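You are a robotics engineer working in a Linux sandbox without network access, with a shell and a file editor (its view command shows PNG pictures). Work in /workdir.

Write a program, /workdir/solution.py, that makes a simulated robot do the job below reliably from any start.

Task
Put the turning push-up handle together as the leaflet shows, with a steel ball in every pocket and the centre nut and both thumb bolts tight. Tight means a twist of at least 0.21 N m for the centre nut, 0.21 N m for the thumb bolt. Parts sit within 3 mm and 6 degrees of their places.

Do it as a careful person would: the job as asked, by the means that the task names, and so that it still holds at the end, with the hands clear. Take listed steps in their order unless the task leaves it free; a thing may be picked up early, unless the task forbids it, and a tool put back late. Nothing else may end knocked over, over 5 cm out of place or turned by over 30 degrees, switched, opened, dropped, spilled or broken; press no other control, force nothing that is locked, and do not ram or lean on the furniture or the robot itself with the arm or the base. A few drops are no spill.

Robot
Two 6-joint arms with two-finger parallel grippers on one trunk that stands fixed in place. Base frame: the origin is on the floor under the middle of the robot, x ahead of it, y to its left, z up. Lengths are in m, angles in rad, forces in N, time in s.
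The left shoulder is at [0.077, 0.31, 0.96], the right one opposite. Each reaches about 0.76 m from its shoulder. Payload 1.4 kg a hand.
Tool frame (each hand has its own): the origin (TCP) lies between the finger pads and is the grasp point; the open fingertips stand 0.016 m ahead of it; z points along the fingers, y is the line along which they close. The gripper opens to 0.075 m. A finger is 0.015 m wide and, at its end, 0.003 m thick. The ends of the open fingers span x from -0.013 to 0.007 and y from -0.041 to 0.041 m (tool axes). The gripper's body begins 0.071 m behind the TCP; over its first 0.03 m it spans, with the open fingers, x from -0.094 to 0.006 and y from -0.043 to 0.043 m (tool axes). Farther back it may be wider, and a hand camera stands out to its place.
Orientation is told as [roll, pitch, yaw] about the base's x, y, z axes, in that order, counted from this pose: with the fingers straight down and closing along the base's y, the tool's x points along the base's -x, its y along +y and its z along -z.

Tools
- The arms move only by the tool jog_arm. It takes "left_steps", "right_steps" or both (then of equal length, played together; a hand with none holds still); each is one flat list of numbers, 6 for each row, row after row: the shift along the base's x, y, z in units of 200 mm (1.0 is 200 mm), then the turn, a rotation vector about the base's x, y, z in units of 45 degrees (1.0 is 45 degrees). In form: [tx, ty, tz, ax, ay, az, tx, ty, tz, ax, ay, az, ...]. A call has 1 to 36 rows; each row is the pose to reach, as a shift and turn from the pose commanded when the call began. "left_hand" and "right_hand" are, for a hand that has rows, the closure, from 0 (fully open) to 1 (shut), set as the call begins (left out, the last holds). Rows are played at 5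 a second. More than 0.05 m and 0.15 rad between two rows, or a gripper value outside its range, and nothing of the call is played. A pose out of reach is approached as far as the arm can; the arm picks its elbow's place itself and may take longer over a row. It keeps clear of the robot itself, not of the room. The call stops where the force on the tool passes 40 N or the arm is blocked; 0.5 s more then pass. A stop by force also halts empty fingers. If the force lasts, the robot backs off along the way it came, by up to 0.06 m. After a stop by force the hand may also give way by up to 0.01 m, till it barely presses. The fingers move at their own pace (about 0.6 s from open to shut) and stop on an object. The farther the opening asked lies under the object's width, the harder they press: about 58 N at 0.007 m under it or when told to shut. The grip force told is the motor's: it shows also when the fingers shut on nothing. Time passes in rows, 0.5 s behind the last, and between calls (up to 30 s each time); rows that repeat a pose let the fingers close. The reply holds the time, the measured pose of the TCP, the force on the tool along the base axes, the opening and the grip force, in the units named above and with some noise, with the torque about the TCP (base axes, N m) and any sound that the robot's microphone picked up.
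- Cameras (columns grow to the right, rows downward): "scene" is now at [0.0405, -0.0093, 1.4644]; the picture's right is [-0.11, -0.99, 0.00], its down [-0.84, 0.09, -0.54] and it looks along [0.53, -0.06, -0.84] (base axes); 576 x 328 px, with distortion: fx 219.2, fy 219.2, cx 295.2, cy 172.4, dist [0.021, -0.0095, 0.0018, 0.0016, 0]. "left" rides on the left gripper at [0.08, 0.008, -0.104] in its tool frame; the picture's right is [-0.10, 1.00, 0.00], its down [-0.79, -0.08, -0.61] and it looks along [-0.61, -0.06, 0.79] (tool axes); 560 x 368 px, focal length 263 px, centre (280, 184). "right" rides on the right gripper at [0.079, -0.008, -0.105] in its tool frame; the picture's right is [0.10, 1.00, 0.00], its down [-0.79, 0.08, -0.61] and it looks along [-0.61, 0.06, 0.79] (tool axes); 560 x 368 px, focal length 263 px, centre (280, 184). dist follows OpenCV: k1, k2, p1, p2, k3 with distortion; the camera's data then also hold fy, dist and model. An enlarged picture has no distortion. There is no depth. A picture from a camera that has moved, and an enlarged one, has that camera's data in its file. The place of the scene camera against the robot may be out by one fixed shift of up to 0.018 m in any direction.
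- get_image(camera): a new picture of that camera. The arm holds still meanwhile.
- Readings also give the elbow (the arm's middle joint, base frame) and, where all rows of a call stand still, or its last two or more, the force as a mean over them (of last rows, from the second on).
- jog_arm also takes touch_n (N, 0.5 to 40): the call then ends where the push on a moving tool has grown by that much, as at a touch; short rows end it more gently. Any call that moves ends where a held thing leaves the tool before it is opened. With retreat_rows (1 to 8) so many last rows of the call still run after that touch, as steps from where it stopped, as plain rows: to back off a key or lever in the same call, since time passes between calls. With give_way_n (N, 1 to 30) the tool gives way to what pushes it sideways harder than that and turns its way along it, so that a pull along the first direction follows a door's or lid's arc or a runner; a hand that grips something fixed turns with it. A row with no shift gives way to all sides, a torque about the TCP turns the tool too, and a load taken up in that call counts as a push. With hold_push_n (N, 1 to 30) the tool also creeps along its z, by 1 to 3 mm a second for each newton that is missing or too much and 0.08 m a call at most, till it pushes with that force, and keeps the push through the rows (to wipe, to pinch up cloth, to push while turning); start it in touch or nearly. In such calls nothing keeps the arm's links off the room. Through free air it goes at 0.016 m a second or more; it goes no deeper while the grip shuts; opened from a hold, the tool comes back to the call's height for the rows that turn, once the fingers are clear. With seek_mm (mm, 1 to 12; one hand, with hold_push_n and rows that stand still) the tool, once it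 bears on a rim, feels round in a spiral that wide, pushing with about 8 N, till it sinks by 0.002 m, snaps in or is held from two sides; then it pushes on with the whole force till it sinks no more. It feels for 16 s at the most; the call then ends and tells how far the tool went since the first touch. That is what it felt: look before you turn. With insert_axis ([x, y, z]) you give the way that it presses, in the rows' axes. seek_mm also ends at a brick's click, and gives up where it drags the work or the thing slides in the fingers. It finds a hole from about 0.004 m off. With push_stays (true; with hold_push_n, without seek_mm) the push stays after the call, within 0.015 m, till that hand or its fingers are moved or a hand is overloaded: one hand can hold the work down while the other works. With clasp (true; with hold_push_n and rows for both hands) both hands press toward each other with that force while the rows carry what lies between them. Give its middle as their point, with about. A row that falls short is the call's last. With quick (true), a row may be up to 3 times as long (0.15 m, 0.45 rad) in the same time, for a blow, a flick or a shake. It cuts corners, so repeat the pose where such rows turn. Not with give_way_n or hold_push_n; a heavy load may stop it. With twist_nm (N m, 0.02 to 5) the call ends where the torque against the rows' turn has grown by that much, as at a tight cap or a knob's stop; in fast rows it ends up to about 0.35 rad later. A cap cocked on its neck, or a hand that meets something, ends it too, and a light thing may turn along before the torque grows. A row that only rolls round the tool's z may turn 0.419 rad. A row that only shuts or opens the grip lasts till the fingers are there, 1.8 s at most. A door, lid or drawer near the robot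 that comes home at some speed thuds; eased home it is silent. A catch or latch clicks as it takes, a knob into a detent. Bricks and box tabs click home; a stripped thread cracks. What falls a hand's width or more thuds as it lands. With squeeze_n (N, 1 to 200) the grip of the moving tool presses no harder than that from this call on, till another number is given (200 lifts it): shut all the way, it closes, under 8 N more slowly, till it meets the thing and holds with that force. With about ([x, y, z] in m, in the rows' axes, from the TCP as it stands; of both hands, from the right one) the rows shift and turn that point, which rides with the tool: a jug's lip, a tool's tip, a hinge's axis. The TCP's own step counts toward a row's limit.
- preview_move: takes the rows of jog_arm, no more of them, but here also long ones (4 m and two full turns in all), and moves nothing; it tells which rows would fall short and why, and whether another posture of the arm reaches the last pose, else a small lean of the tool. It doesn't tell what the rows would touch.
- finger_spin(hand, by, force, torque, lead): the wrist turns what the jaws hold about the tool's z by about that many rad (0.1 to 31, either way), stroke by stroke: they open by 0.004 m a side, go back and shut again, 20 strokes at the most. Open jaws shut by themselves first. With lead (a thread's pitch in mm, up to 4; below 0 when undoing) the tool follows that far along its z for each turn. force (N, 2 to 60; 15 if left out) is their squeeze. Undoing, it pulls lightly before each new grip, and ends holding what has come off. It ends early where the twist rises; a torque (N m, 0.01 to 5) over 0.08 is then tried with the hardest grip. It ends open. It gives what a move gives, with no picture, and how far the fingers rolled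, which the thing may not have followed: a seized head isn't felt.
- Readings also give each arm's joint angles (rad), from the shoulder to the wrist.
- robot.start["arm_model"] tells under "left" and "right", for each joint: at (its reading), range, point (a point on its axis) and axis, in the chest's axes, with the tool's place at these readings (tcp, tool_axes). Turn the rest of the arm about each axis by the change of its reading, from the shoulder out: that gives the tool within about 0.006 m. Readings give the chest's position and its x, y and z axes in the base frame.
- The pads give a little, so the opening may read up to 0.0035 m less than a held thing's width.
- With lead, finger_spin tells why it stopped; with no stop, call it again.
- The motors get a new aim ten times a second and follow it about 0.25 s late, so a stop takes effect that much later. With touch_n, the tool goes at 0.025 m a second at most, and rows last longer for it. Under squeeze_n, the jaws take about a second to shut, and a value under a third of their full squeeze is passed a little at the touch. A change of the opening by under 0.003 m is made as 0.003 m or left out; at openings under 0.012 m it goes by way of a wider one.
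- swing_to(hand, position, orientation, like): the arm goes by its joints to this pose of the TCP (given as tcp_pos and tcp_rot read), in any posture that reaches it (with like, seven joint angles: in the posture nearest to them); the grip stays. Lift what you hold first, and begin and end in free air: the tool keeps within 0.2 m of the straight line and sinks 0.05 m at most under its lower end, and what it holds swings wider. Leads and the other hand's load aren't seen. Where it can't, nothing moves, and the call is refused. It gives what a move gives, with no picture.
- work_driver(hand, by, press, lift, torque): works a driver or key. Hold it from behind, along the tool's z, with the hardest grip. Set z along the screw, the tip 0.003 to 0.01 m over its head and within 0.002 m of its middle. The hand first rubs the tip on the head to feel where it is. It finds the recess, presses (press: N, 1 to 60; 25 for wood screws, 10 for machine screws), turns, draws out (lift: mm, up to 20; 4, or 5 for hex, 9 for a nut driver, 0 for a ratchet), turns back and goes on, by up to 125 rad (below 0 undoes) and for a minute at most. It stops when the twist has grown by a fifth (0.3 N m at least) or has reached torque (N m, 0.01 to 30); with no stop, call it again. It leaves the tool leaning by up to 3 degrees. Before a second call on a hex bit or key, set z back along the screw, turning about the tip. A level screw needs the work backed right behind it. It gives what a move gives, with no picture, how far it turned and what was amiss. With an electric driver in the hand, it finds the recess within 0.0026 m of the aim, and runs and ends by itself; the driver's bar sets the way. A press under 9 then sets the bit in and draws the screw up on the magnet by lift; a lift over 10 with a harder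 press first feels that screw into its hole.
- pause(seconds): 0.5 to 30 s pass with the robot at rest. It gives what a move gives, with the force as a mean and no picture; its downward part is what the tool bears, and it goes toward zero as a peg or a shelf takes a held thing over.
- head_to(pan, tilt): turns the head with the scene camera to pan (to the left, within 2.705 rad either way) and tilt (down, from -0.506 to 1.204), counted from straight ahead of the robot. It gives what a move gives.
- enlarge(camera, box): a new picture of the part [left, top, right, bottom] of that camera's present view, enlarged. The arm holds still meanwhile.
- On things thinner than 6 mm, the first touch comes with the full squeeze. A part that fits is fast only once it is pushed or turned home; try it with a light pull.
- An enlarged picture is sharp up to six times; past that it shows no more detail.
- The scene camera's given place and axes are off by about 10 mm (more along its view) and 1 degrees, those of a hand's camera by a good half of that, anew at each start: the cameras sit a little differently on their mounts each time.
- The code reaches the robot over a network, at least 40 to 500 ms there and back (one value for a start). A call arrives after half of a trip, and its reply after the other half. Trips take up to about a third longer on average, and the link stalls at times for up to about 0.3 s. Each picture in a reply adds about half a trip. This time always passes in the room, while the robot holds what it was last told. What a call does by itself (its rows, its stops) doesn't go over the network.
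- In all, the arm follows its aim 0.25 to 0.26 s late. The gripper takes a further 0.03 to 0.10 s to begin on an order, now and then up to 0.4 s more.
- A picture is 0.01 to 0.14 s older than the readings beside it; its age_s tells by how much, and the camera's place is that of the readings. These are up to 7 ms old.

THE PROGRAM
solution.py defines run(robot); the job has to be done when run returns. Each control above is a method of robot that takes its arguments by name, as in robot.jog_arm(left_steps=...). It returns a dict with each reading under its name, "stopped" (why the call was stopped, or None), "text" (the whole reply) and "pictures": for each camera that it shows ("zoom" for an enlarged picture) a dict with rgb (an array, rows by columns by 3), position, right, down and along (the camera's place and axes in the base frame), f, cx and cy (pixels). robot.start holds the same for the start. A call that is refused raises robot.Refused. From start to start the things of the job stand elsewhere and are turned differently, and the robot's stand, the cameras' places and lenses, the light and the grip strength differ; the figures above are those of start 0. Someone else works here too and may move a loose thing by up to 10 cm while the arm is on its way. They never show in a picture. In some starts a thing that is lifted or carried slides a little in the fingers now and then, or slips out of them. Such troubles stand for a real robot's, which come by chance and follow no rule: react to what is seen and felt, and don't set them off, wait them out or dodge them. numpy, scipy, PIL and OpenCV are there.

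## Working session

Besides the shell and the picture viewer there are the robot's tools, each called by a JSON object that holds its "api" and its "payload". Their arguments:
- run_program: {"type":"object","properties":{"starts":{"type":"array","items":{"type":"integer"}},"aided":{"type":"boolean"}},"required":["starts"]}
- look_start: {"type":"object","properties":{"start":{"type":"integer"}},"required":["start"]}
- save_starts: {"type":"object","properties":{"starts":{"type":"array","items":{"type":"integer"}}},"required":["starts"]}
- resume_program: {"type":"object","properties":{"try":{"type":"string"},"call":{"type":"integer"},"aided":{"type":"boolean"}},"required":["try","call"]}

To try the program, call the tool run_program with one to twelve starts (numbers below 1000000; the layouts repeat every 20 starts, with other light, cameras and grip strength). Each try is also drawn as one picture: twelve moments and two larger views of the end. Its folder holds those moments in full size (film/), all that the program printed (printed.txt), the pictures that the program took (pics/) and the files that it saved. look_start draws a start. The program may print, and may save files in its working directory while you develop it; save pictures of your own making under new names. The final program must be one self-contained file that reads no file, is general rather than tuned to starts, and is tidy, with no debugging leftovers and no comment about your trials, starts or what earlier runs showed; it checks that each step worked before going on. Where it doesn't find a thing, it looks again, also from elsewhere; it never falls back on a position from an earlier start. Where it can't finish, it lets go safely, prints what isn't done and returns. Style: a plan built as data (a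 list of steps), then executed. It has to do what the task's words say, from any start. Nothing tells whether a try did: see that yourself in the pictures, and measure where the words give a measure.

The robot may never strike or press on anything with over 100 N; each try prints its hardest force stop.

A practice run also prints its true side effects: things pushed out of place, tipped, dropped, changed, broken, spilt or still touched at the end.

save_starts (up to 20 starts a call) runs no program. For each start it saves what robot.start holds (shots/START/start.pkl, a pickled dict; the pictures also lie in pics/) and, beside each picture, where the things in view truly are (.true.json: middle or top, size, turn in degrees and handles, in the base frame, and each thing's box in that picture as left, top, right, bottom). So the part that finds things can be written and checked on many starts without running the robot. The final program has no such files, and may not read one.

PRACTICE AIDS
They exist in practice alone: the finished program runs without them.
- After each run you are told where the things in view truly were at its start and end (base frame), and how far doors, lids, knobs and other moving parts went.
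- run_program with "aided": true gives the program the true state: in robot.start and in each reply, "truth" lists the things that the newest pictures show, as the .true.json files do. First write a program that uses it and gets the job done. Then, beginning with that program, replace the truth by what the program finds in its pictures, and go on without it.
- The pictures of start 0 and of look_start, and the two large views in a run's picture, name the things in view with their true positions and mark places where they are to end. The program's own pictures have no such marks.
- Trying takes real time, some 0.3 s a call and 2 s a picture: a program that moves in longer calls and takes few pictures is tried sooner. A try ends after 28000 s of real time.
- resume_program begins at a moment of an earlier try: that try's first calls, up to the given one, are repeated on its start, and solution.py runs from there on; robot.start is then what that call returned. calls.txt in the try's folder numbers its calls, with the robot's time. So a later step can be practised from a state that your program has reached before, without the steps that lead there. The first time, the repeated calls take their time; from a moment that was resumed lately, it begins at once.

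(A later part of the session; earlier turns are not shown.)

```bash
cd /workdir; cat src/c_parts.py src/d_fit.py
```

```text
# ---------------------------------------------------------------- the parts

POCKETS = [0.052 * rz(k * np.pi / 3)[:, 0] for k in range(6)]
PLATE_TOP, STUD_STEP, STUD_TOP = 0.012, 0.038, 0.054
BALL_RADIUS = 0.008
SOCKET_X, SOCKET_FLOOR, SOCKET_TOP = 0.055, 0.017, 0.0255
SHOULDER, SPIGOT_TOP = 0.055, 0.061
BAR_HALF = 0.0077
BOLT_SHANK, BOLT_LENGTH = 0.0753, 0.091
ALONG_X = pose(ry(np.pi / 2))


@dataclass(eq=False)
class Kind:
    name: str
    shape: Shape
    solids: list        # frame, half sizes and whether it is a cylinder along z
    height: float       # of its middle over its origin
    radius: float       # of a sphere round it
    fold: int           # its symmetry about z, 0 for a round part
    clear: float = 0.5  # the share of its edges that a true fit finds


def cylinder(r, z0, z1, x=0.0, y=0.0, frame=np.eye(4)):
    return frame @ pose(p=(x, y, (z0 + z1) / 2)), np.array([r, r, (z1 - z0) / 2]), True


def brick(low, high):
    return pose(p=np.add(low, high) / 2), np.subtract(high, low) / 2, False


def base_kind():
    shape = Shape().tube(0, 0.0797, 0.0023, 0.011)
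    for x, y, _ in POCKETS:
        shape.tube(0.0085, 0.0123, PLATE_TOP, 0.0166, x, y)
    shape.tube(0, 0.0059, PLATE_TOP, STUD_STEP, rims=False).circle(0, 0, STUD_STEP, 0.0059)
    shape.tube(0, 0.004, STUD_STEP, STUD_TOP, rims=False).circle(0, 0, STUD_TOP, 0.003)
    solids = [cylinder(0.08, 0, PLATE_TOP), cylinder(0.006, 0, STUD_TOP)]
    return Kind("base", shape, solids + [cylinder(0.0123, 0, 0.0166, x, y) for x, y, _ in POCKETS], 0.012, 0.082, 6)


def ball_kind():
    shape = Shape()
    shape.sphere = 0.0079
    return Kind("ball", shape, [cylinder(BALL_RADIUS, -BALL_RADIUS, BALL_RADIUS)], 0, 0.008, 0, 0.35)


def disc_kind():
    shape, solids = Shape().tube(0.01055, 0.074, 0, 0.008), [cylinder(0.074, 0, 0.008)]
    for x in (SOCKET_X, -SOCKET_X):
        shape.tube(0, 0.0159, 0.008, SOCKET_FLOOR, x, rims=False)
        shape.tube(0.0116, 0.0159, SOCKET_FLOOR, SOCKET_TOP, x, rims=False)
        shape.circle(x, 0, SOCKET_TOP, 0.0159).circle(x, 0, SOCKET_TOP, 0.0116, 1, -1).circle(x, 0, 0.008, 0.0159, -1)
        shape.circle(x, 0, SOCKET_FLOOR, 0.0032, 1, -1).circle(x, 0, SOCKET_FLOOR, 0.0116, -1, -1)
        solids.append(cylinder(0.016, 0, SOCKET_TOP, x))
    return Kind("disc", shape, solids, 0.01, 0.076, 2, 0.4)


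def bar_kind():
    x = np.linspace(-0.0402, 0.0402, 21)
    r = 0.0148 + 0.0013 * np.cos(x / 0.0402 * np.pi / 2)
    shape, solids = Shape().flank(x[1:-1], r[1:-1], ALONG_X), [cylinder(0.0163, -0.04, 0.04, frame=ALONG_X)]
    shape.hull([rx(a) @ (u, v, 0) for u, v in zip(x[::5], r[::5]) for a in np.arange(16) * np.pi / 8])
    for side in (1, -1):
        ends = sorted((side * 0.0402, side * 0.0698))
        low, high = (ends[0], -0.0129, -BAR_HALF), (ends[1], 0.0129, BAR_HALF)
        shape.box(low, high)
        for face in (1, -1):
            shape.circle(side * SOCKET_X, 0, face * BAR_HALF, 0.0068, face, 0.0)
        solids.append(brick(low, high))
    return Kind("bar", shape, solids, 0, 0.072, 2)


def bolt_kind():
    shape = Shape().star(0.01375, 0.0008, 0.0794, BOLT_LENGTH).tube(0, 0.0103, BOLT_SHANK, 0.0794)
    shape.tube(0, 0.0028, 0.002, BOLT_SHANK, rims=False).circle(0, 0, 0.0004, 0.0015, -1)
    solids = [cylinder(0.003, 0, BOLT_SHANK), cylinder(0.0145, 0.079, BOLT_LENGTH), cylinder(0.0103, 0.075, 0.08)]
    return Kind("bolt", shape, solids, BOLT_LENGTH / 2, 0.049, 6, 0.45)


def fixture_kind(name, boxes, rings=()):
    shape = Shape()
    for low, high in boxes:
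        shape.box(low, high)
    for x, y in rings:
        shape.tube(0.0083, 0.011, 0.008, 0.011, x, y)
    solids = [brick(*box) for box in boxes] + [cylinder(0.011, 0, 0.011, x, y) for x, y in rings]
    return Kind(name, shape, solids, boxes[-1][1][2] / 2, norm(boxes[0][1]), 2, 0.4)


BASE, BALL, DISC, BAR, BOLT = base_kind(), ball_kind(), disc_kind(), bar_kind(), bolt_kind()
BUSH = Kind("bush", Shape().tube(0.0065, 0.0099, 0, 0.026), [cylinder(0.01, 0, 0.026)], 0.013, 0.017, 0, 0.6)
NUT = Kind("nut", Shape().star(0.01468, 0.0009, 0.0058, 0.0166).circle(0, 0, 0.0166, 0.004, 1, -1),
           [cylinder(0.0155, 0, 0.0166)], 0.0083, 0.018, 6)
UPRIGHT = Kind("upright", Shape().tube(0, 0.0108, 0, SHOULDER).tube(0.00365, 0.0061, SHOULDER, SPIGOT_TOP),
               [cylinder(0.011, 0, SHOULDER), cylinder(0.006, 0, SPIGOT_TOP)], 0.0305, 0.033, 0, 0.4)
TRAY_RINGS = list(itertools.product((-0.036, 0, 0.036), (-0.02, 0.02)))
TRAY = fixture_kind("tray", [((-0.057, -0.041, 0), (0.057, 0.041, 0.008))], TRAY_RINGS)
REST = fixture_kind("rest", [((-0.075, -0.02, 0), (0.075, 0.02, 0.003)),
                             ((-0.072, -0.016, 0.003), (-0.044, 0.016, 0.014)),
                             ((0.044, -0.016, 0.003), (0.072, 0.016, 0.014))])
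BLOCK = fixture_kind("block", [((-0.06, -0.018, 0), (0.06, 0.018, 0.045))])


@dataclass(eq=False)
class Thing:
    kind: Kind
    pose: np.ndarray
    seat: str = None    # its place in the handle, once it is there

    @property
    def middle(self):
        return apply(self.pose, self.kind.height * EZ)

    def solids(self):
        return [(self.pose @ frame, half, is_round) for frame, half, is_round in self.kind.solids]


def distance_to(solids, P):
    """Signed distance of points from the nearest of the solids."""
    flat = P.reshape(-1, 3).astype(np.float32)
    best = np.full(len(flat), 1.0, np.float32)
    low, high = flat.min(0), flat.max(0)
    for T, half, is_round in solids:
        if norm(np.clip(T[:3, 3], low, high) - T[:3, 3]) > norm(half) + 0.12:
            continue
        Q = abs((flat - T[:3, 3].astype(np.float32)) @ T[:3, :3].astype(np.float32))
        a, b, c = (Q[:, k] - np.float32(half[k]) for k in range(3))
        if is_round:
            a, b = np.hypot(Q[:, 0], Q[:, 1]) - np.float32(half[0]), np.float32(-1)
        outside = np.sqrt(np.maximum(a, 0) ** 2 + np.maximum(b, 0) ** 2 + np.maximum(c, 0) ** 2)
        np.minimum(best, outside + np.minimum(np.maximum(np.maximum(a, b), c), 0), out=best)
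    return best.reshape(P.shape[:-1])


# ---------------------------------------------------------------- the gripper

FULL_GAP = 0.075
FINGER_FRONT = 0.0066
FINGER = np.array([(0.016, -0.005, 0.003), (0.008, -0.012, 0.0042), (0.0, -0.0195, 0.0057),    # z, back edge's x
                   (-0.01, -0.028, 0.0075), (-0.021, -0.038, 0.012), (-0.0325, -0.049, 0.017),  # and thickness
                   (-0.045, -0.07, 0.022), (-0.058, -0.094, 0.026)])


def finger_points(gap, side):
    return np.array([(x, side * (gap / 2 + y), z) for z, back, thick in FINGER
                     for x in np.linspace(back, FINGER_FRONT, 3 if z > -0.03 else 5) for y in (0, thick)])


def finger_shape(gap):
    """The fingers' solids, and those of their edges that the hand's camera sees sharply."""
    lines = [((0.0067, 0.00303, 0.0145), (0.0067, 0.00707, -0.008)),
             ((0.00693, 0.00866, -0.014), (0.00693, 0.01668, -0.033)),
             ((-0.0053, -0.00008, 0.0155), (-0.02961, 0.00065, -0.0115)),
             ((0.0056, -0.00008, 0.016), (-0.0038, -0.00008, 0.016)),
             ((0.0066, 0, 0.016), (0.0066, 0.0018, 0.016))]
    edges, solids = Shape(), Shape()
    for side in (1, -1):
        for line in lines:
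            edges.line(*(np.array(line) + (0, gap / 2, 0)) * (1, side, 1))
        points = finger_points(gap, side)
        solids.hull(points[points[:, 2] > -0.015]).hull(points[points[:, 2] < -0.005])
    return edges, solids


def hand_spheres(gap):
    """Centres (tool frame) and radii that cover the fingers, the gripper's body and its camera."""
    fingers = np.vstack([finger_points(gap, side) for side in (1, -1)])
    body = [(x, y, z, 0.02) for x in (-0.076, -0.044, -0.012) for y in (-0.03, 0, 0.03) for z in (-0.088, -0.12)]
    camera = [(0.082, 0, -0.113, 0.026), (0.055, 0, -0.125, 0.02), (0.025, 0, -0.13, 0.02)]
    return np.vstack([np.c_[fingers, np.zeros(len(fingers))], body, camera, [(-0.044, 0, -0.155, 0.05)]])
# ---------------------------------------------------------------- pictures and model fitting

class View:
    """One picture with its camera's pose and the things known to stand in its way."""

    def __init__(self, picture, camera=None, screens=()):
        self.rgb = np.ascontiguousarray(picture["rgb"][..., :3])
        self.f, self.centre = picture["f"], np.array([picture["cx"], picture["cy"]]) - 0.5
        self.size = np.array(self.rgb.shape[1::-1])
        U, _, V = np.linalg.svd(np.c_[picture["right"], picture["down"], picture["along"]])
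        self.told = pose(U @ V, picture["position"])
        self.camera = self.told if camera is None else camera
        self.screens = list(screens)
        self.tones = cv2.GaussianBlur(np.log(self.rgb.astype(np.float32) + 20), (0, 0), 0.8)
        self._slopes = None

    def pixels(self, P):
        Q = apply(inv(self.camera), P)
        return self.f * Q[..., :2] / np.maximum(Q[..., 2:], 1e-3) + self.centre

    def rays(self, uv):
        xy = (np.asarray(uv, float) - self.centre) / self.f
        return unit(np.concatenate([xy, np.ones_like(xy[..., :1])], -1)) @ self.camera[:3, :3].T

    def on_level(self, uv, z):
        rays, eye = self.rays(uv), self.camera[:3, 3]
        return eye + rays * (z - eye[2]) / np.minimum(rays[..., 2:], -1e-3)

    def scale(self, point):
        """Pixels to the metre at a point."""
        return self.f / norm(point - self.camera[:3, 3])

    def shows(self, P, screens=(), border=4):
        uv = self.pixels(P)
        shown = ((uv > border) & (uv < self.size - 1 - border)).all(1)
        for shape, T in self.screens + list(screens):
            if shown.any():
                local = inv(T)
                shown[shown] = ~shape.hides(apply(local, self.camera[:3, 3]), apply(local, P[shown]), -0.0006)
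        return shown

    def trace(self, shape, T, screens=(), spacing=5):
        """Points, pixels and pixel normals of the edges that a part at T should show."""
        eye = apply(inv(T), self.camera[:3, 3])
        P, along = shape.outline(eye, spacing / self.scale(T[:3, 3]))
        free = ~shape.hides(eye, P)
        P, along = apply(T, P[free]), along[free] @ T[:3, :3].T
        shown = self.shows(P, screens)
        P, uv = P[shown], self.pixels(P[shown])
        along = unit(self.pixels(P + 1e-4 * along[shown]) - uv)
        return P, uv, np.c_[along[:, 1], -along[:, 0]]

    def colours(self, uv, image=None):
        uv = np.asarray(uv, np.float32)
        return cv2.remap(self.tones if image is None else image, uv[..., 0], uv[..., 1],
                         cv2.INTER_LINEAR, borderMode=cv2.BORDER_REPLICATE)

    def find_edges(self, uv, normal, spread):
        """Distance along each normal to the likeliest edge, and how clear that edge is."""
        reach = int(min(3 * spread + 2, 40))
        steps, along = np.arange(-reach - 1, reach + 2), np.c_[-normal[:, 1], normal[:, 0]]
        line = sum(self.colours((uv + t * along)[:, None] + steps[:, None] * normal[:, None])
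                   for t in (-1.5, 0, 1.5))
        slope = np.linalg.norm(line[:, 2:] - line[:, :-2], axis=2) / 6
        inner = slope[:, 1:-1]
        peaks = np.where((inner >= slope[:, 2:]) & (inner > slope[:, :-2]), inner, 0)
        best = (peaks / (peaks + 0.06) * np.exp(-0.5 * (steps[2:-2] / (1.5 * spread)) ** 2)).argmax(1)
        rows = np.arange(len(uv))
        a, b, c = (slope[rows, best + k] for k in range(3))
        distance = steps[2:-2][best] + np.clip(0.5 * (a - c) / np.minimum(a - 2 * b + c, -1e-6), -0.5, 0.5)
        return distance, np.where(peaks[rows, best] > 0, b * b / (b * b + 0.025 ** 2), 0)

    def slopes(self):
        """Edge strength in eight directions."""
        if self._slopes is None:
            gx, gy = (cv2.Sobel(self.tones, cv2.CV_32F, k, 1 - k, scale=1 / 8) for k in (1, 0))
            xx, xy, yy = (gx * gx).sum(2), (gx * gy).sum(2), (gy * gy).sum(2)
            strength = [np.sqrt(np.maximum(c * c * xx + 2 * c * s * xy + s * s * yy, 0))
                        for c, s in ((float(np.cos(a)), float(np.sin(a))) for a in np.arange(8) * np.pi / 8)]
            clear = [np.maximum(strength[k] - strength[k - 4], 0) for k in range(8)]
            self._slopes = [cv2.GaussianBlur(g / (g + 0.04), (0, 0), 1.5) for g in clear]
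        return self._slopes

    def best_shift(self, uv, normal, reach):
        """The shift in the picture that lays these edges best on the picture's, and its score."""
        bins = np.round(np.arctan2(normal[:, 1], normal[:, 0]) / (np.pi / 8)).astype(int) % 8
        padded = [cv2.copyMakeBorder(g, reach, reach, reach, reach, cv2.BORDER_CONSTANT) for g in self.slopes()]
        score = np.zeros((2 * reach + 1,) * 2, np.float32)
        for (x, y), k in zip(np.round(uv).astype(int), bins):
            score += padded[k][y:y + 2 * reach + 1, x:x + 2 * reach + 1]
        y, x = np.unravel_index(score.argmax(), score.shape)
        return np.array([x - reach, y - reach]), float(score.max()) / max(len(uv), 1)


@dataclass
class Fit:
    pose: np.ndarray
    quality: float                  # share of the expected edges that were found in place
    count: int                      # edge points that were expected
    weight: np.ndarray = None       # information about the shift and turn


def belief(shift, turn, axes=np.eye(3)):
    """Information matrix from the spreads of a shift and a turn along given axes."""
    A = np.kron(np.eye(2), axes)
    spreads = np.r_[np.broadcast_to(shift, 3), np.broadcast_to(turn, 3)]
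    return A @ np.diag(spreads ** -2.0) @ A.T


def fit(views, shape, T, prior, anchor=None, screens=(), spreads=(6, 4, 3, 2, 1.5, 1, 1)):
    """Moves a part's pose till its edges lie on the pictures', held to `anchor` by `prior`."""
    anchor = T if anchor is None else anchor
    shapes = shape if isinstance(shape, list) else [shape] * len(views)
    for spread in spreads:
        rates, distances, weights = [], [], []
        for view, model in zip(views, shapes):
            P, uv, normal = view.trace(model, T, screens)
            if len(P):
                distance, weight = view.find_edges(uv, normal, spread)
                rate = np.stack([((view.pixels(P + 1e-5 * e) - uv) * normal).sum(1) for e in np.eye(3)], 1) / 1e-5
                rates.append(np.c_[rate, np.cross(P - T[:3, 3], rate)])
                distances.append(distance)
                weights.append(weight)
        if sum(map(len, rates)) < 8:
            return Fit(T, 0.0, 0, np.zeros((6, 6)))
        J, distance, weight = np.vstack(rates), np.concatenate(distances), np.concatenate(weights)
        x, pull = np.zeros(6), prior @ offset(T, anchor)
        for _ in range(4):
            trust = weight / (1 + ((distance - J @ x) / spread) ** 2) ** 2 / (4 * spread ** 2)
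            H = J.T @ (J * trust[:, None])
            x = np.linalg.solve(H + prior, J.T @ (trust * distance) + pull)
        T = moved(T, x)
    found = weight * (abs(distance - J @ x) < 1.5)
    return Fit(T, float(found.mean()), len(found), H)


def slide(view, shape, T, reach, screens=(), level=True):
    """Shifts a part by up to `reach`, on its level or across the view, to where its edges show."""
    P, uv, normal = view.trace(shape, T, screens)
    if len(P) < 8:
        return T, 0.0
    middle = P.mean(0)
    shift, score = view.best_shift(uv, normal, int(np.clip(reach * view.scale(middle), 2, 150)))
    uv, eye = view.pixels(middle) + shift, view.camera[:3, 3]
    place = view.on_level(uv, middle[2]) if level else eye + view.rays(uv) * norm(middle - eye)
    return shifted(T, place - middle), score
```

```bash
cd /workdir; cat src/e_arm.py src/f_room.py
```

```text
# ---------------------------------------------------------------- one arm

ROW_SHIFT, ROW_TURN = 0.2, np.pi / 4
ERROR_SPREADS = np.r_[np.array([0.5, 0.7, 0.7, 1.8, 2.0, 2.0]) * DEG, [0.006] * 3, 0.5 * DEG, 0.7 * DEG, 0.01 * DEG,
                      [0.007] * 3, [0.5 * DEG] * 3]


def spaced(A, B, step=0.03, turn=0.12):
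    """Poses along the straight way from A to B, without A."""
    x = offset(A, B)
    count = int(max(1, np.ceil(norm(x[:3]) / step), np.ceil(norm(x[3:]) / turn)))
    return [moved(A, x * (k + 1) / count) for k in range(count)]


class Arm:
    """Moves one hand and takes its pictures, all in true poses, with the arm's errors allowed for."""

    def __init__(self, robot, hand):
        self.robot, self.hand = robot, hand
        self.load, self.grip = None, None
        self.note(robot.start)
        self.aim = self.read
        first = View(robot.start["pictures"][hand])
        self.told_mount, self.f, self.frame = inv(self.read) @ first.told, first.f, first.size
        self.assume(np.zeros(18))

    def note(self, reply):
        R = Rotation.from_euler("xyz", reply[f"{self.hand}_tcp_rot"]).as_matrix()
        self.read = pose(R @ DOWN, reply[f"{self.hand}_tcp_pos"])
        self.gap = reply[f"{self.hand}_finger_gap"]
        self.force = np.array(reply[f"{self.hand}_ft_force"])
        self.torque = np.array(reply[f"{self.hand}_ft_torque"])

    def assume(self, errors):
        """Takes these errors as true: joint zeros, then shift and turn of the shoulder and of the camera."""
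        self.errors = errors
        self.stand = shifted(turned(np.eye(4), errors[9:12], shoulder(self.hand)), errors[6:9])
        self.mount = moved(self.told_mount, errors[12:])

    def at(self, q):
        """The tool's true pose at the joint readings q."""
        return self.stand @ forward(self.hand, q + self.errors[:6])

    def joints(self, T, stretch=False):
        """The joint readings at which the tool truly has the pose (or poses) T."""
        return inverse(self.hand, inv(self.stand) @ T, stretch) - self.errors[:6]

    def true(self, read):
        return self.at(inverse(self.hand, read, True))

    @property
    def tool(self):
        return self.true(self.read)

    @property
    def goal(self):
        return self.true(self.aim)

    @property
    def held(self):
        return self.tool @ self.grip

    def play(self, joints, **options):
        """Runs through rows of joint readings; returns why the robot stopped, if it did."""
        poses = [forward(self.hand, q) for q in joints]
        for first in range(0, len(poses), 36):
            rows = poses[first:first + 36]
            steps = [offset(self.aim, T) / np.repeat((ROW_SHIFT, ROW_TURN), 3) for T in rows]
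            reply = self.robot.jog_arm(**{f"{self.hand}_steps": np.ravel(steps).round(6).tolist()}, **options)
            self.note(reply)
            self.text = reply["text"]
            if "is now the measured one" in reply["text"]:
                self.aim = self.read
            elif reply["stopped"]:
                way = [T for A, B in zip([self.aim] + rows, rows) for T in [A] + spaced(A, B, 0.0005, 0.005)]
                self.aim = min(way, key=lambda T: norm(offset(T, self.read) * (1, 1, 1, 0.1, 0.1, 0.1)))
            elif "hold_push_n" in options:
                axis = np.array(options.get("insert_axis", self.read[:3, 2]))
                self.aim = shifted(rows[-1], axis * (axis @ (self.read - rows[-1])[:3, 3] + 0.002))
            else:
                self.aim = rows[-1]
            if reply["stopped"]:
                return reply["stopped"]
        return None

    def follow(self, poses, **options):
        return self.play(self.joints(np.array(poses), True), **options)

    def line(self, T, step=0.02, **options):
        return self.follow(spaced(self.goal, T, step), **options)

    def sweep(self, waypoints, step=0.035):
        """Moves by the joints through the waypoints, easing in and out."""
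        points, rows = [inverse(self.hand, self.aim, True)] + list(waypoints), []
            way = [forward(self.hand, q) for q in np.linspace(a, b, 13)]
            pace = np.max([(norm(x[:3]) / step, norm(x[3:]) / 0.125) for x in map(offset, way, way[1:])])
            count = max(1, int(np.ceil(12 * pace)))
            shares = np.cumsum(np.r_[0.4, np.ones(count), 0.4])
            rows += [a + (b - a) * share / shares[-1] for share in shares]
        return self.play(rows)

    def open_to(self, gap, rows=1, **options):
        return self.follow([self.goal] * rows, **{f"{self.hand}_hand": float(np.clip(1 - gap / FULL_GAP, 0, 1))},
                           **options)

    def settle(self, T, tolerance=0.0007, tries=6, point=(0, 0, 0)):
        """Nudges the tool till a point on it is where the pose T puts it; the joints stick a little."""
        for _ in range(tries):
            miss = apply(T, point) - apply(self.tool, point)
            if norm(miss[:2]) < tolerance and abs(miss[2]) < 2 * tolerance:
                return True
            self.line(shifted(self.goal, 0.8 * miss))
        return False

    def view(self, point, span):
        """An enlarged picture that shows `span` to all sides of a point."""
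        Q = apply(inv(self.tool @ self.mount), point)
        zoom = np.clip(self.frame[1] / 2 * Q[2] / (self.f * span), 1.0, 6.0)
        size = self.frame / zoom
        corner = np.clip(self.f * Q[:2] / Q[2] + (self.frame - size) / 2, 0, self.frame - size)
        reply = self.robot.enlarge(camera=self.hand, box=np.r_[corner, corner + size].round(2).tolist())
        view = View(reply["pictures"]["zoom"])
        self.read = view.read = view.told @ inv(self.told_mount)
        view.tool = self.tool
        view.camera, view.screens = view.tool @ self.mount, [(finger_shape(self.gap)[1], view.tool)]
        return view
# ---------------------------------------------------------------- keeping clear

CARRY_HEIGHT = 0.86


def tool_turn(yaw, pitch=0.0, lean=0.0):
    """Fingers down, pitched toward the camera's side, leaned about the tool's x and turned about the vertical."""
    return rz(yaw) @ ry(-pitch) @ rx(lean) @ DOWN


def stack(turns, place, tool_point=(0, 0, 0)):
    """Tool poses with these orientations that put a point of the tool at a place."""
    T = np.tile(np.eye(4), (len(turns), 1, 1))
    T[:, :3, :3] = turns
    T[:, :3, 3] = place - T[:, :3, :3] @ np.asarray(tool_point, float)
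    return T


def all_shifted(T, d):
    T = T.copy()
    T[..., :3, 3] += d
    return T


def skin(kind):
    """Points on a part's surface."""
    points = []
    for frame, half, is_round in kind.solids:
        count = 16 if half[0] > 0.03 else 6
        ring = [rz(a)[:2, 0] for a in np.arange(count) * 2 * np.pi / count] if is_round else \
            list(itertools.product((-1, 1), repeat=2))
        heights = np.linspace(-1, 1, 2 + int(half[2] / 0.012))
        points += [apply(frame, half * (x, y, z)) for x, y in ring for z in heights]
    return np.array(points)


LOOKING_TURNS = np.array([tool_turn(yaw * DEG, pitch * DEG, lean * DEG) for yaw in range(-180, 180, 20)
                          for pitch in (-30, -15, 0, 15, 30) for lean in (-30, -15, 0, 15, 30)])


class Room:
    """What stands where, and ways for the arms between it."""

    def __init__(self):
        self.things, self.furniture = [], []
        self.chance = np.random.default_rng(0)

    def solids(self, ignore=()):
        return self.furniture + [s for t in self.things if t not in ignore and t.pose is not None for s in t.solids()]

    def screens(self, ignore=()):
        return [(t.kind.shape, t.pose) for t in self.things if t not in ignore and t.pose is not None]

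    def clearance(self, arm, tools, gap, ignore=(), load=None, grip=None, floor=TABLE_Z):
        """For each tool pose, how far the fingers and the load stay from other things; the rest of the hand
        and the wrist count as a little larger than they are."""
        spheres = hand_spheres(gap)
        spheres[:, 3] += 0.006 * (spheres[:, 3] > 0)
        if load is not None:
            points = apply(grip, skin(load.kind))
            spheres = np.vstack([spheres, np.c_[points, np.zeros(len(points))]])
        P = np.einsum("nij,kj->nki", tools[:, :3, :3], spheres[:, :3]) + tools[:, None, :3, 3]
        q = arm.joints(tools, True)
        pitch = q[:, 1:4].sum(1)
        wrist = P[:, len(hand_spheres(gap)) - 1] + 0.085 * np.c_[np.sin(pitch) * np.cos(q[:, 0]),
                                                                 np.sin(pitch) * np.sin(q[:, 0]), np.cos(pitch)]
        P, radii = np.concatenate([P, wrist[:, None]], 1), np.r_[spheres[:, 3], 0.07]
        gaps = np.minimum(distance_to(self.solids(tuple(ignore) + (load,)), P), P[..., 2] - floor)
        return (gaps - radii).min(1)

    def route(self, arm, end, margin=0.025):
        """Joint waypoints from where the arm is to the joint readings `end`, clear of everything."""
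        start = inverse(arm.hand, arm.aim, True)
        ends = [arm.at(start), arm.at(end)]
        at_ends = self.clearance(arm, np.array(ends), arm.gap, load=arm.load, grip=arm.grip)

        def worst(points):
            lack = -1.0
                count = norm(arm.at(a)[:3, 3] - arm.at(b)[:3, 3]) / 0.012 + abs(a - b).max() / 0.12
                tools = np.array([arm.at(q) for q in np.linspace(a, b, int(np.clip(count, 3, 70)))])
                needed = np.min([gap - 0.002 + 0.2 * np.linalg.norm(tools[:, :3, 3] - T[:3, 3], axis=1)
                                 for gap, T in zip(at_ends, ends)], 0)
                gaps = self.clearance(arm, tools, arm.gap, load=arm.load, grip=arm.grip)
                lack = max(lack, (np.minimum(needed, margin) - gaps).max())
            return lack

        def raised(q, rise):
            for back in (0, 0.3, 0.7, 1.2):
                T = arm.at(q)
                inward = unit((shoulder(arm.hand) - T[:3, 3]) * (1, 1, 0))
                up = arm.joints(shifted(T, rise * (EZ + back * inward)))
                if slack(up) > 0.01:
                    return up
            return q - (0, 2 * rise, 0, 0, 0, 0)

        routes = [[start, end]] + [[start, raised(start, rise), raised(end, rise), end] for rise in (0.04, 0.08, 0.13)]
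        for points in routes:
            if worst(points) <= 0:
                return points[1:]
        for _ in range(30):
            rise = self.chance.uniform(0.03, 0.15)
            middle = arm.joints(pose(tool_turn(*self.chance.normal(0, (0.6, 0.2, 0.2))), np.r_[
                shoulder(arm.hand)[:2] + self.chance.uniform((0.18, -0.25), (0.38, 0.25)), 0.93 + rise]))
            points = [start, raised(start, rise), middle, raised(end, rise), end]
            if slack(middle) > 0.05 and worst(points) <= 0:
                return points[1:]
        lack, best = min((worst(points), k) for k, points in enumerate(routes))
        if lack > 0.6 * margin:
            raise Trouble(f"the {arm.hand} arm has no free way")
        return routes[best][1:]

    def travel(self, arm, T):
        stopped = arm.sweep(self.route(arm, arm.joints(T, True)), 0.025 if arm.load else 0.04)
        if stopped:
            raise Trouble(f"the {arm.hand} arm was stopped on its way ({stopped})")

    def vantages(self, arm, point, ahead, margin=0.02):
        """Free tool poses from which the hand's camera sees a point, `ahead` of the fingers."""
        tools = stack(LOOKING_TURNS, point, (0, 0, ahead))
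        tools = tools[slack(arm.joints(tools)) > 0.1]
        if len(tools):
            tools = tools[self.clearance(arm, tools, arm.gap, load=arm.load, grip=arm.grip) > margin]
        return tools
```

```bash
cd /workdir; cat src/g_calibrate.py src/h_grasp.py dev/rig.py; cat solution.py
```

```text
# ---------------------------------------------------------------- calibration

WIDE = (12, 9, 6, 4, 3, 2, 1.5, 1, 1)


def root(weight, floor):
    """Square root of an information matrix, after a floor is put under its spreads."""
    spread = np.linalg.inv(weight + belief(0.05, 0.5)) + np.linalg.inv(floor)
    return np.linalg.cholesky(np.linalg.inv(spread)).T


class Calibration:
    """Finds an arm's errors from the sight of its own fingers and of things that rest on the table."""

    def __init__(self, arm):
        self.arm, self.sightings, self.fingers = arm, [], None

    def add(self, view, found, thing):
        self.sightings.append((inverse(self.arm.hand, view.read, True), inv(view.camera) @ found.pose,
                               root(found.weight, belief(0.0007, 0.15 * DEG)), thing))

    def solve(self, fixed=()):
        """Fits the errors, with the places of the things seen; a sighting that doesn't agree counts little."""
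        arm = self.arm
        things = list(dict.fromkeys(sighting[3] for sighting in self.sightings))
        firmness = np.concatenate([[1 / (0.0003 if thing in fixed else 0.02)] * 2 + [2.0] for thing in things])

        def place(x, thing):
            dx, dy, turn = x[18:].reshape(-1, 3)[things.index(thing)]
            return moved(thing.pose, np.array([dx, dy, 0, 0, 0, turn]))

        def misses(x):
            arm.assume(x[:18])
            out = [x[:18] / ERROR_SPREADS, x[18:] * firmness]
            for q, seen, weight, thing in self.sightings:
                miss = weight @ offset(place(x, thing), arm.at(q) @ arm.mount @ seen)
                out.append(miss / (1 + miss @ miss / 25) ** 0.25)
            if self.fingers:
                seen, weight = self.fingers
                out.append(weight @ offset(np.eye(4), arm.mount @ seen))
            return np.concatenate(out)

        result = least_squares(misses, np.r_[arm.errors, np.zeros(len(firmness))], x_scale=0.01, max_nfev=12)
        arm.assume(result.x[:18])
        for thing, T in [(thing, place(result.x, thing)) for thing in things]:
            thing.pose = T
        return float(np.sqrt(np.mean(result.fun ** 2)))

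    def see_fingers(self):
        """Finds where the camera sits, from the fingers at two openings."""
        arm, views, shapes = self.arm, [], []
        for gap in (0.04, FULL_GAP):
            arm.open_to(gap, 4)
            view = arm.view(apply(arm.tool, (0, 0, 0.005)), 0.042)
            view.camera, view.screens = arm.mount, []
            views.append(view)
            shapes.append(finger_shape(arm.gap)[0])
        prior, fits = belief(0.008, 0.25 * DEG), []
        for depth in (-0.012, -0.006, 0, 0.006, 0.012):
            T = pose(p=depth * arm.mount[:3, 2])
            for view, shape in zip(views, shapes):
                start = slide(view, shape, T, 0.018, level=False)[0]
                fits.append(fit(views, shapes, start, prior, np.eye(4), spreads=WIDE[2:]))
        best = max(fits, key=lambda found: found.quality)
        if best.quality > 0.55:
            self.fingers = inv(arm.mount) @ best.pose, root(best.weight, belief(0.0002, 0.3 * DEG))
        return best


def search(view, thing, reach, prior, screens=(), turns=(0.0,), level=True):
    """The best fit of a thing that may be up to `reach` from where it is believed to be."""
    shape, starts = thing.kind.shape, []
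    for turn in turns:
        starts.append(slide(view, shape, thing.pose @ pose(rz(turn)), reach, screens, level))
    starts = [T for T, _ in sorted(starts, key=lambda start: -start[1])[:2]]
    fits = [fit([view], shape, T, prior, screens=screens, spreads=spreads) for T in starts for spreads in (WIDE, WIDE[3:])]
    return max(fits, key=lambda found: found.quality)


def calibrate(room, arm, base, fixed, count=7):
    """Looks at the base from postures that differ as much as can be."""
    calibration, visited = Calibration(arm), []
    for attempt in range(2 * count):
        tools = room.vantages(arm, base.middle, 0.11 if attempt < 2 else 0.085, 0.04 if attempt < 2 else 0.025)
        if not len(tools):
            tools = room.vantages(arm, base.middle, 0.15)
        q = arm.joints(tools)
        if visited:
            apart = np.min([np.linalg.norm((q - seen) * (2, 1, 1, 1, 1.5, 0.8), axis=1) for seen in visited], 0)
            choice = np.argmax(np.minimum(apart, 1.4) - 0.1 * abs(q - visited[-1]).max(1))
        else:
            choice = np.argmin(abs(q[:, 3:]).sum(1))
        visited.append(q[choice])
        room.travel(arm, tools[choice])
        known = len(calibration.sightings)
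        view = arm.view(base.middle, (0.13, 0.1, 0.085)[min(known, 2)])
        reach = (0.045, 0.03, 0.015)[min(known, 2)]
        found = sighting(view, base, reach, room.screens([base]))
        print("cal", arm.hand, attempt, round(found.quality, 2), (offset(base.pose, found.pose) * 1000).round(1))
        if found.quality > base.kind.clear:
            calibration.add(view, found, base)
            calibration.solve([base] if fixed else [])
        if not calibration.fingers and len(calibration.sightings) >= 3:
            print("fingers", calibration.see_fingers().quality)
        if len(calibration.sightings) >= count and calibration.fingers:
            print("rms", calibration.solve([base] if fixed else []), (arm.errors * 1000).round(1))
            return calibration
    raise Trouble(f"the {arm.hand} arm could not be calibrated on the base")


def sighting(view, thing, reach, screens):
    """Fits all six degrees of a large thing's pose, for a camera that may be some degrees out."""
    prior = belief(0.02, 0.1)
    best = search(view, thing, reach, prior, screens, (0.0, -0.08, 0.08), level=False)
    chance = np.random.default_rng(0)
    for _ in range(8):
        if best.quality > 0.75:
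            break
        start = moved(best.pose, chance.normal(0, (0.002, 0.002, 0.005, 0.04, 0.04, 0.05)))
        best = max(best, fit([view], thing.kind.shape, start, prior, screens=screens, spreads=WIDE),
                   key=lambda found: found.quality)
    return best
# ---------------------------------------------------------------- choosing grasps

@dataclass(eq=False)
class Grasps:
    tools: np.ndarray       # the tool's poses in the part's frame
    width: np.ndarray
    cost: np.ndarray

    def __add__(self, other):
        return Grasps(*(np.concatenate(pair) for pair in zip(vars(self).values(), vars(other).values())))

    def only(self, chosen):
        return Grasps(self.tools[chosen], self.width[chosen], self.cost[chosen])


def pinches(kind, point, width, depth, yaws, pitches, leans=(0,), cost=0.0, frame=np.eye(4), easy=0):
    """Grasps with a point of the part `depth` behind the fingertips; angles in degrees, as for tool_turn."""
    angles = np.array(list(itertools.product(yaws, pitches, leans)), float)
    tools = frame @ stack(np.array([tool_turn(*a) for a in angles * DEG]), point, (0.0005, 0, 0.016 - depth))
    spheres = hand_spheres(width + 0.003)
    P = np.einsum("nij,kj->nki", tools[:, :3, :3], spheres[:, :3]) + tools[:, None, :3, 3]
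    free = (distance_to(kind.solids, P) - spheres[:, 3]).min(1) > -0.0005
    cost = cost + ((angles[:, 1] - easy) ** 2 + angles[:, 2] ** 2) / 30 ** 2
    return Grasps(tools, np.full(len(tools), width), cost).only(free)


def grasps_for(kind):
    round_about, flats, pitches = range(0, 360, 15), range(0, 360, 60), range(-30, 41, 10)
    if kind is BALL:
        return pinches(kind, (0, 0, 0), 0.016, 0.0045, round_about, pitches, (-15, 0, 15))
    if kind is BUSH:
        return pinches(kind, (0, 0, 0.017), 0.02, 0.009, round_about, pitches)
    if kind is NUT:
        return pinches(kind, (0, 0, 0.011), 0.0285, 0.006, flats, pitches)
    if kind is UPRIGHT:
        return pinches(kind, (0, 0, 0.042), 0.022, 0.011, round_about, pitches)
    if kind is DISC:
        return (pinches(kind, (SOCKET_X, 0, 0.019), 0.032, 0.007, round_about, pitches)
                + pinches(kind, (-SOCKET_X, 0, 0.019), 0.032, 0.007, round_about, pitches))
    if kind is BAR:
        return pinches(kind, (0, 0, 0), 0.0325, 0.008, (0, 180), pitches, range(0, 360, 10))
    return pinches(kind, (0, 0, 0.085), 0.029, 0.007, round_about, (55, 60, 65), easy=55)


def retreat(tools):
    """The direction in which a hand comes to a grasp and leaves it."""
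    return unit(EZ - tools[..., :3, 2])


def strain(arm, tools):
    """A cost for postures near the arm's limits; infinite beyond them."""
    q = arm.joints(tools)
    room = slack(q)
    return np.where(room > 0.07, 25 * np.maximum(0.3 - room, 0) ** 2 + 0.05 * q[..., 5] ** 2, np.inf)


def crowding(gaps, least=0.0):
    return np.where(gaps > least, np.maximum(1 - gaps / 0.006, 0) ** 2, np.inf)


def pick_costs(room, arm, thing, grasps, spare):
    """What it costs to take a thing by each of the grasps, with the fingers open by `spare` more than needed."""
    tools = thing.pose @ grasps.tools
    cost = grasps.cost + np.maximum(strain(arm, tools), strain(arm, all_shifted(tools, 0.03 * retreat(tools))))
    cost[tools[:, 2, 2] > -0.3] = np.inf
    for width in np.unique(grasps.width):
        chosen = np.flatnonzero(np.isfinite(cost) & (grasps.width == width))
        if len(chosen):
            T = tools[chosen]
            cost[chosen] += crowding(np.min([room.clearance(arm, all_shifted(T, back * retreat(T)), width + spare,
                                                            [thing], floor=TABLE_Z - 0.001)
                                             for back in (0, 0.012, 0.03)], 0))
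    return cost


def place_costs(room, arm, thing, tools, width, rise):
    """What it costs to put a thing down with the tool at each of the poses, coming from `rise` above."""
    cost = np.maximum(strain(arm, tools), strain(arm, all_shifted(tools, rise * EZ)))
    chosen = np.flatnonzero(np.isfinite(cost))
    if len(chosen):
        cost[chosen] += crowding(np.min([room.clearance(arm, all_shifted(tools[chosen], up * EZ), width + 0.008,
                                                        [thing]) for up in (0, rise / 2)], 0), -0.003)
    return cost


def choose(room, arms, thing, grasps, targets, rise, spare=0.014):
    """The cheapest arm, grasp and target that serve both to take a thing and to put it down, or None."""
    options = []
    for arm in arms:
        costs = pick_costs(room, arm, thing, grasps, spare)
        best = np.inf
        for k in np.argsort(costs)[:60]:
            if costs[k] >= best:
                break
            at_target = place_costs(room, arm, thing, targets @ grasps.tools[k], grasps.width[k], rise)
            if costs[k] + at_target.min() < best:
                best = costs[k] + at_target.min()
                options.append((best, arm, grasps.tools[k], grasps.width[k], targets[at_target.argmin()]))
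    return min(options, key=lambda option: option[0], default=None)


def spun(T, count=24):
    """The poses of a part that may sit turned any way about its axis."""
    return np.array([T @ pose(rz(2 * np.pi * k / count)) for k in range(count)])
"""Dev harness: logging proxy, truth-based room."""
import glob,pickle,json,sys,time,os
for _f in sorted(glob.glob('/workdir/src/*.py')): exec(compile(open(_f).read(),_f,'exec'))
np.set_printoptions(precision=4,suppress=True,linewidth=170)
class Logged:
    def __init__(s,robot):
        s.robot=robot; s.start=robot.start; s.Refused=robot.Refused; s.n=0; s.f=open('calls.pkl','wb'); s.truth=robot.start.get('truth'); s.last=robot.start
        s.dump('start',{},robot.start)
    def dump(s,name,k,r):
        e={a:b for a,b in r.items() if a!='pictures'}
        e['pictures']={c:{a:b for a,b in p.items() if a!='rgb'} for c,p in r.get('pictures',{}).items()}
        pickle.dump((name,k,e),s.f); s.f.flush()
    def __getattr__(s,name):
        def call(**k):
            r=getattr(s.robot,name)(**k); s.n+=1; s.dump(name,k,r)
            if 'clock' in r: s.last=r
            if r.get('truth'): s.truth=r['truth']
            return r
        return call
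NAMES={'handle base':BASE,'steel ball':BALL,'bronze bush':BUSH,'centre nut':NUT,'upright':UPRIGHT,'turning disc':DISC,'grip bar':BAR,'thumb bolt':BOLT}
def truths(t): return t['things'] if isinstance(t,dict) else t
def thing_from(name,c,yaw,heading_=0):
    K=NAMES[name]; c=np.array(c)
    if K is BOLT:
        R=rz(heading_*DEG)@ry(82*DEG); return Thing(K,pose(R,c-R[:,2]*.0455))
    return Thing(K,standing(c,float(yaw)*DEG,c[2] if K in(BALL,BAR) else .74))
def leaflet_solids(c,yaw):
    F=standing(c,(float(yaw)+90)*DEG)
    return [(F@pose(ry(25*DEG),(-.005,0,.14)),np.array([.012,.21,.158]),False)]
def survey_room(s):
    S=pickle.load(open('/workdir/dev/survey.pkl','rb'))[s]; room=Room()
    for n,c,y,t in S:
        if n in NAMES: room.things.append(thing_from(n,c,y))
        if n=='leaflet': room.furniture+=leaflet_solids(c,y); room.furniture.append(brick((c[0]+.09,-1,0),(1.5,1,2)))
    return room
def first(room,K): return [t for t in room.things if t.kind is K][0]
def restore(robot,folder,name='state.pkl'):
    st=pickle.load(open(f'/workdir/runs/{folder}/{name}','rb')); arms={}
    for h in SIDE:
        a=Arm.__new__(Arm); a.robot=robot; a.hand=h; a.load=a.grip=None; a.told_mount=st[h][2]; a.aim=st[h][1]; a.f=263.1; a.frame=np.array([560,368]); a.assume(st[h][0]); arms[h]=a
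    r=robot.pause(seconds=0.5)
    for a in arms.values(): a.note(r)
    return arms,st
def keep(arms,room,name='state.pkl',**more):
    pickle.dump({**{h:(a.errors,a.aim,a.told_mount) for h,a in arms.items()},'things':[(t.kind.name,t.pose,t.seat) for t in room.things],**more},open(name,'wb'))
def rethings(room,st):
    K={k.name:k for k in (BASE,BALL,BUSH,NUT,UPRIGHT,DISC,BAR,BOLT,TRAY,REST,BLOCK)}
    room.things=[Thing(K[n],T,s) for n,T,s in st['things']]
def mm(x): return (np.array(x)*1000).round(1)
def truth_of(robot,thing):
    c=[t for t in robot.truth if NAMES.get(t['name']) is thing.kind]
    t=min(c,key=lambda t:norm(np.array(t['centre'])-thing.middle),default=None)
    return t and (t['centre'],t['yaw'],t['tilt'])
def flat(T): return belief([.004,.004,.002],[.003,.003,.1])
def xpick(room,arm,thing,G,width,spare=.014,squeeze=None):
    T=thing.pose@G; arm.open_to(width+spare); room.travel(arm,shifted(T,.045*retreat(T)))
    for back,reach in ((.045,.012),(0.015,.004)):
        if back<.04: arm.line(shifted(T,back*retreat(T))); 
        v=arm.view(thing.middle,thing.kind.radius+reach+.003)
        f=search(v,thing,reach,flat(T),room.screens([thing])); print(' look',thing.kind.name,round(f.quality,2),mm(offset(thing.pose,f.pose)),truth_of(arm.robot,thing),f.pose[:3,3])
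        if f.quality>.3: thing.pose=f.pose if thing.kind.fold else pose(thing.pose[:3,:3],f.pose[:3,3])
        T=thing.pose@G
    arm.line(T,.006); ok=arm.settle(T,.001,4); print(' at grasp',ok,mm(offset(T,arm.tool)))
    arm.open_to(0,3,**({'squeeze_n':squeeze} if squeeze else {})); print(' gap',arm.gap,arm.text[-200:] if 0 else '')
    g=inv(arm.tool)@thing.pose; arm.load,arm.grip=thing,g
    arm.line(shifted(arm.goal,.04*retreat(T)),.01)
def xheld(arm,prior=None):
    t=arm.load; t.pose=arm.held; v=arm.view(t.middle,t.kind.radius+.006)
    f=search(v,t,.004,belief([.002,.002,.002],[.03,.03,.03]) if prior is None else prior,level=False)
    g=inv(v.tool)@f.pose; print(' held',round(f.quality,2),mm(offset(arm.grip,g)),'gap',arm.gap)
    if f.quality>.3: arm.grip=g
def xtarget(room,arm,t,span=None):
    if arm.load: arm.load.pose=arm.held
    v=arm.view(t.middle,span or t.kind.radius)
    f=search(v,t,.004,belief(.003,[.005,.005,.02]),room.screens([t])); print(' target',t.kind.name,round(f.quality,2),f.count,mm(offset(t.pose,f.pose)))
    if f.quality>.3: t.pose=pose(rz(heading(f.pose[:3,0])),f.pose[:3,3])
def say(arm,label,ref=None):
    print('  ',label,'tool',mm(offset(ref,arm.tool)) if ref is not None else arm.tool[:3,3],'F',arm.force,'T',arm.torque,'gap',arm.gap,'|',' '.join(l for l in arm.text.split('\n') if not l.startswith(('left_','right_','chest','head pan','clock')))[:400])
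def calls(folder):
    f=open(f'/workdir/runs/{folder}/calls.pkl','rb'); out=[]
    while True:
        try: out.append(pickle.load(f))
        except EOFError: return out
exec(open('/workdir/dev/rig.py').read())
def run(robot):
    robot=Logged(robot); room=survey_room(10)
    arms,st=restore(robot,'008_start10'); arm=arms['right']
    X=pose(tool_turn(.6,0.2),[0.46,-0.04,0.85])
    room.travel(arm,X); rad=unit((X[:3,3]-shoulder('right'))*(1,1,0)); tan=np.cross(EZ,rad); B=np.array([rad,tan,EZ])
    for name,n in (('12 rows',12),('30 rows',30)):
        E=[]
        for k in range(6):
            arm.follow([shifted(X,.015*EZ)]*3+[shifted(X,.015*EZ*(1-(i+1)/n)) for i in range(n)]+[X])
            E.append(B@(arm.tool-X)[:3,3])
        print(name); print(mm(E).T)
    for name,ax in (('down',-EZ),('out',rad),('back',-rad),('tan',tan)):
        E=[]
        for k in range(12):
            X=shifted(X,.001*ax); arm.follow([X]); E.append(np.r_[B@(arm.tool-X)[:3,3],B@arm.force/1000])
        print(name); print(mm(E).T)
```

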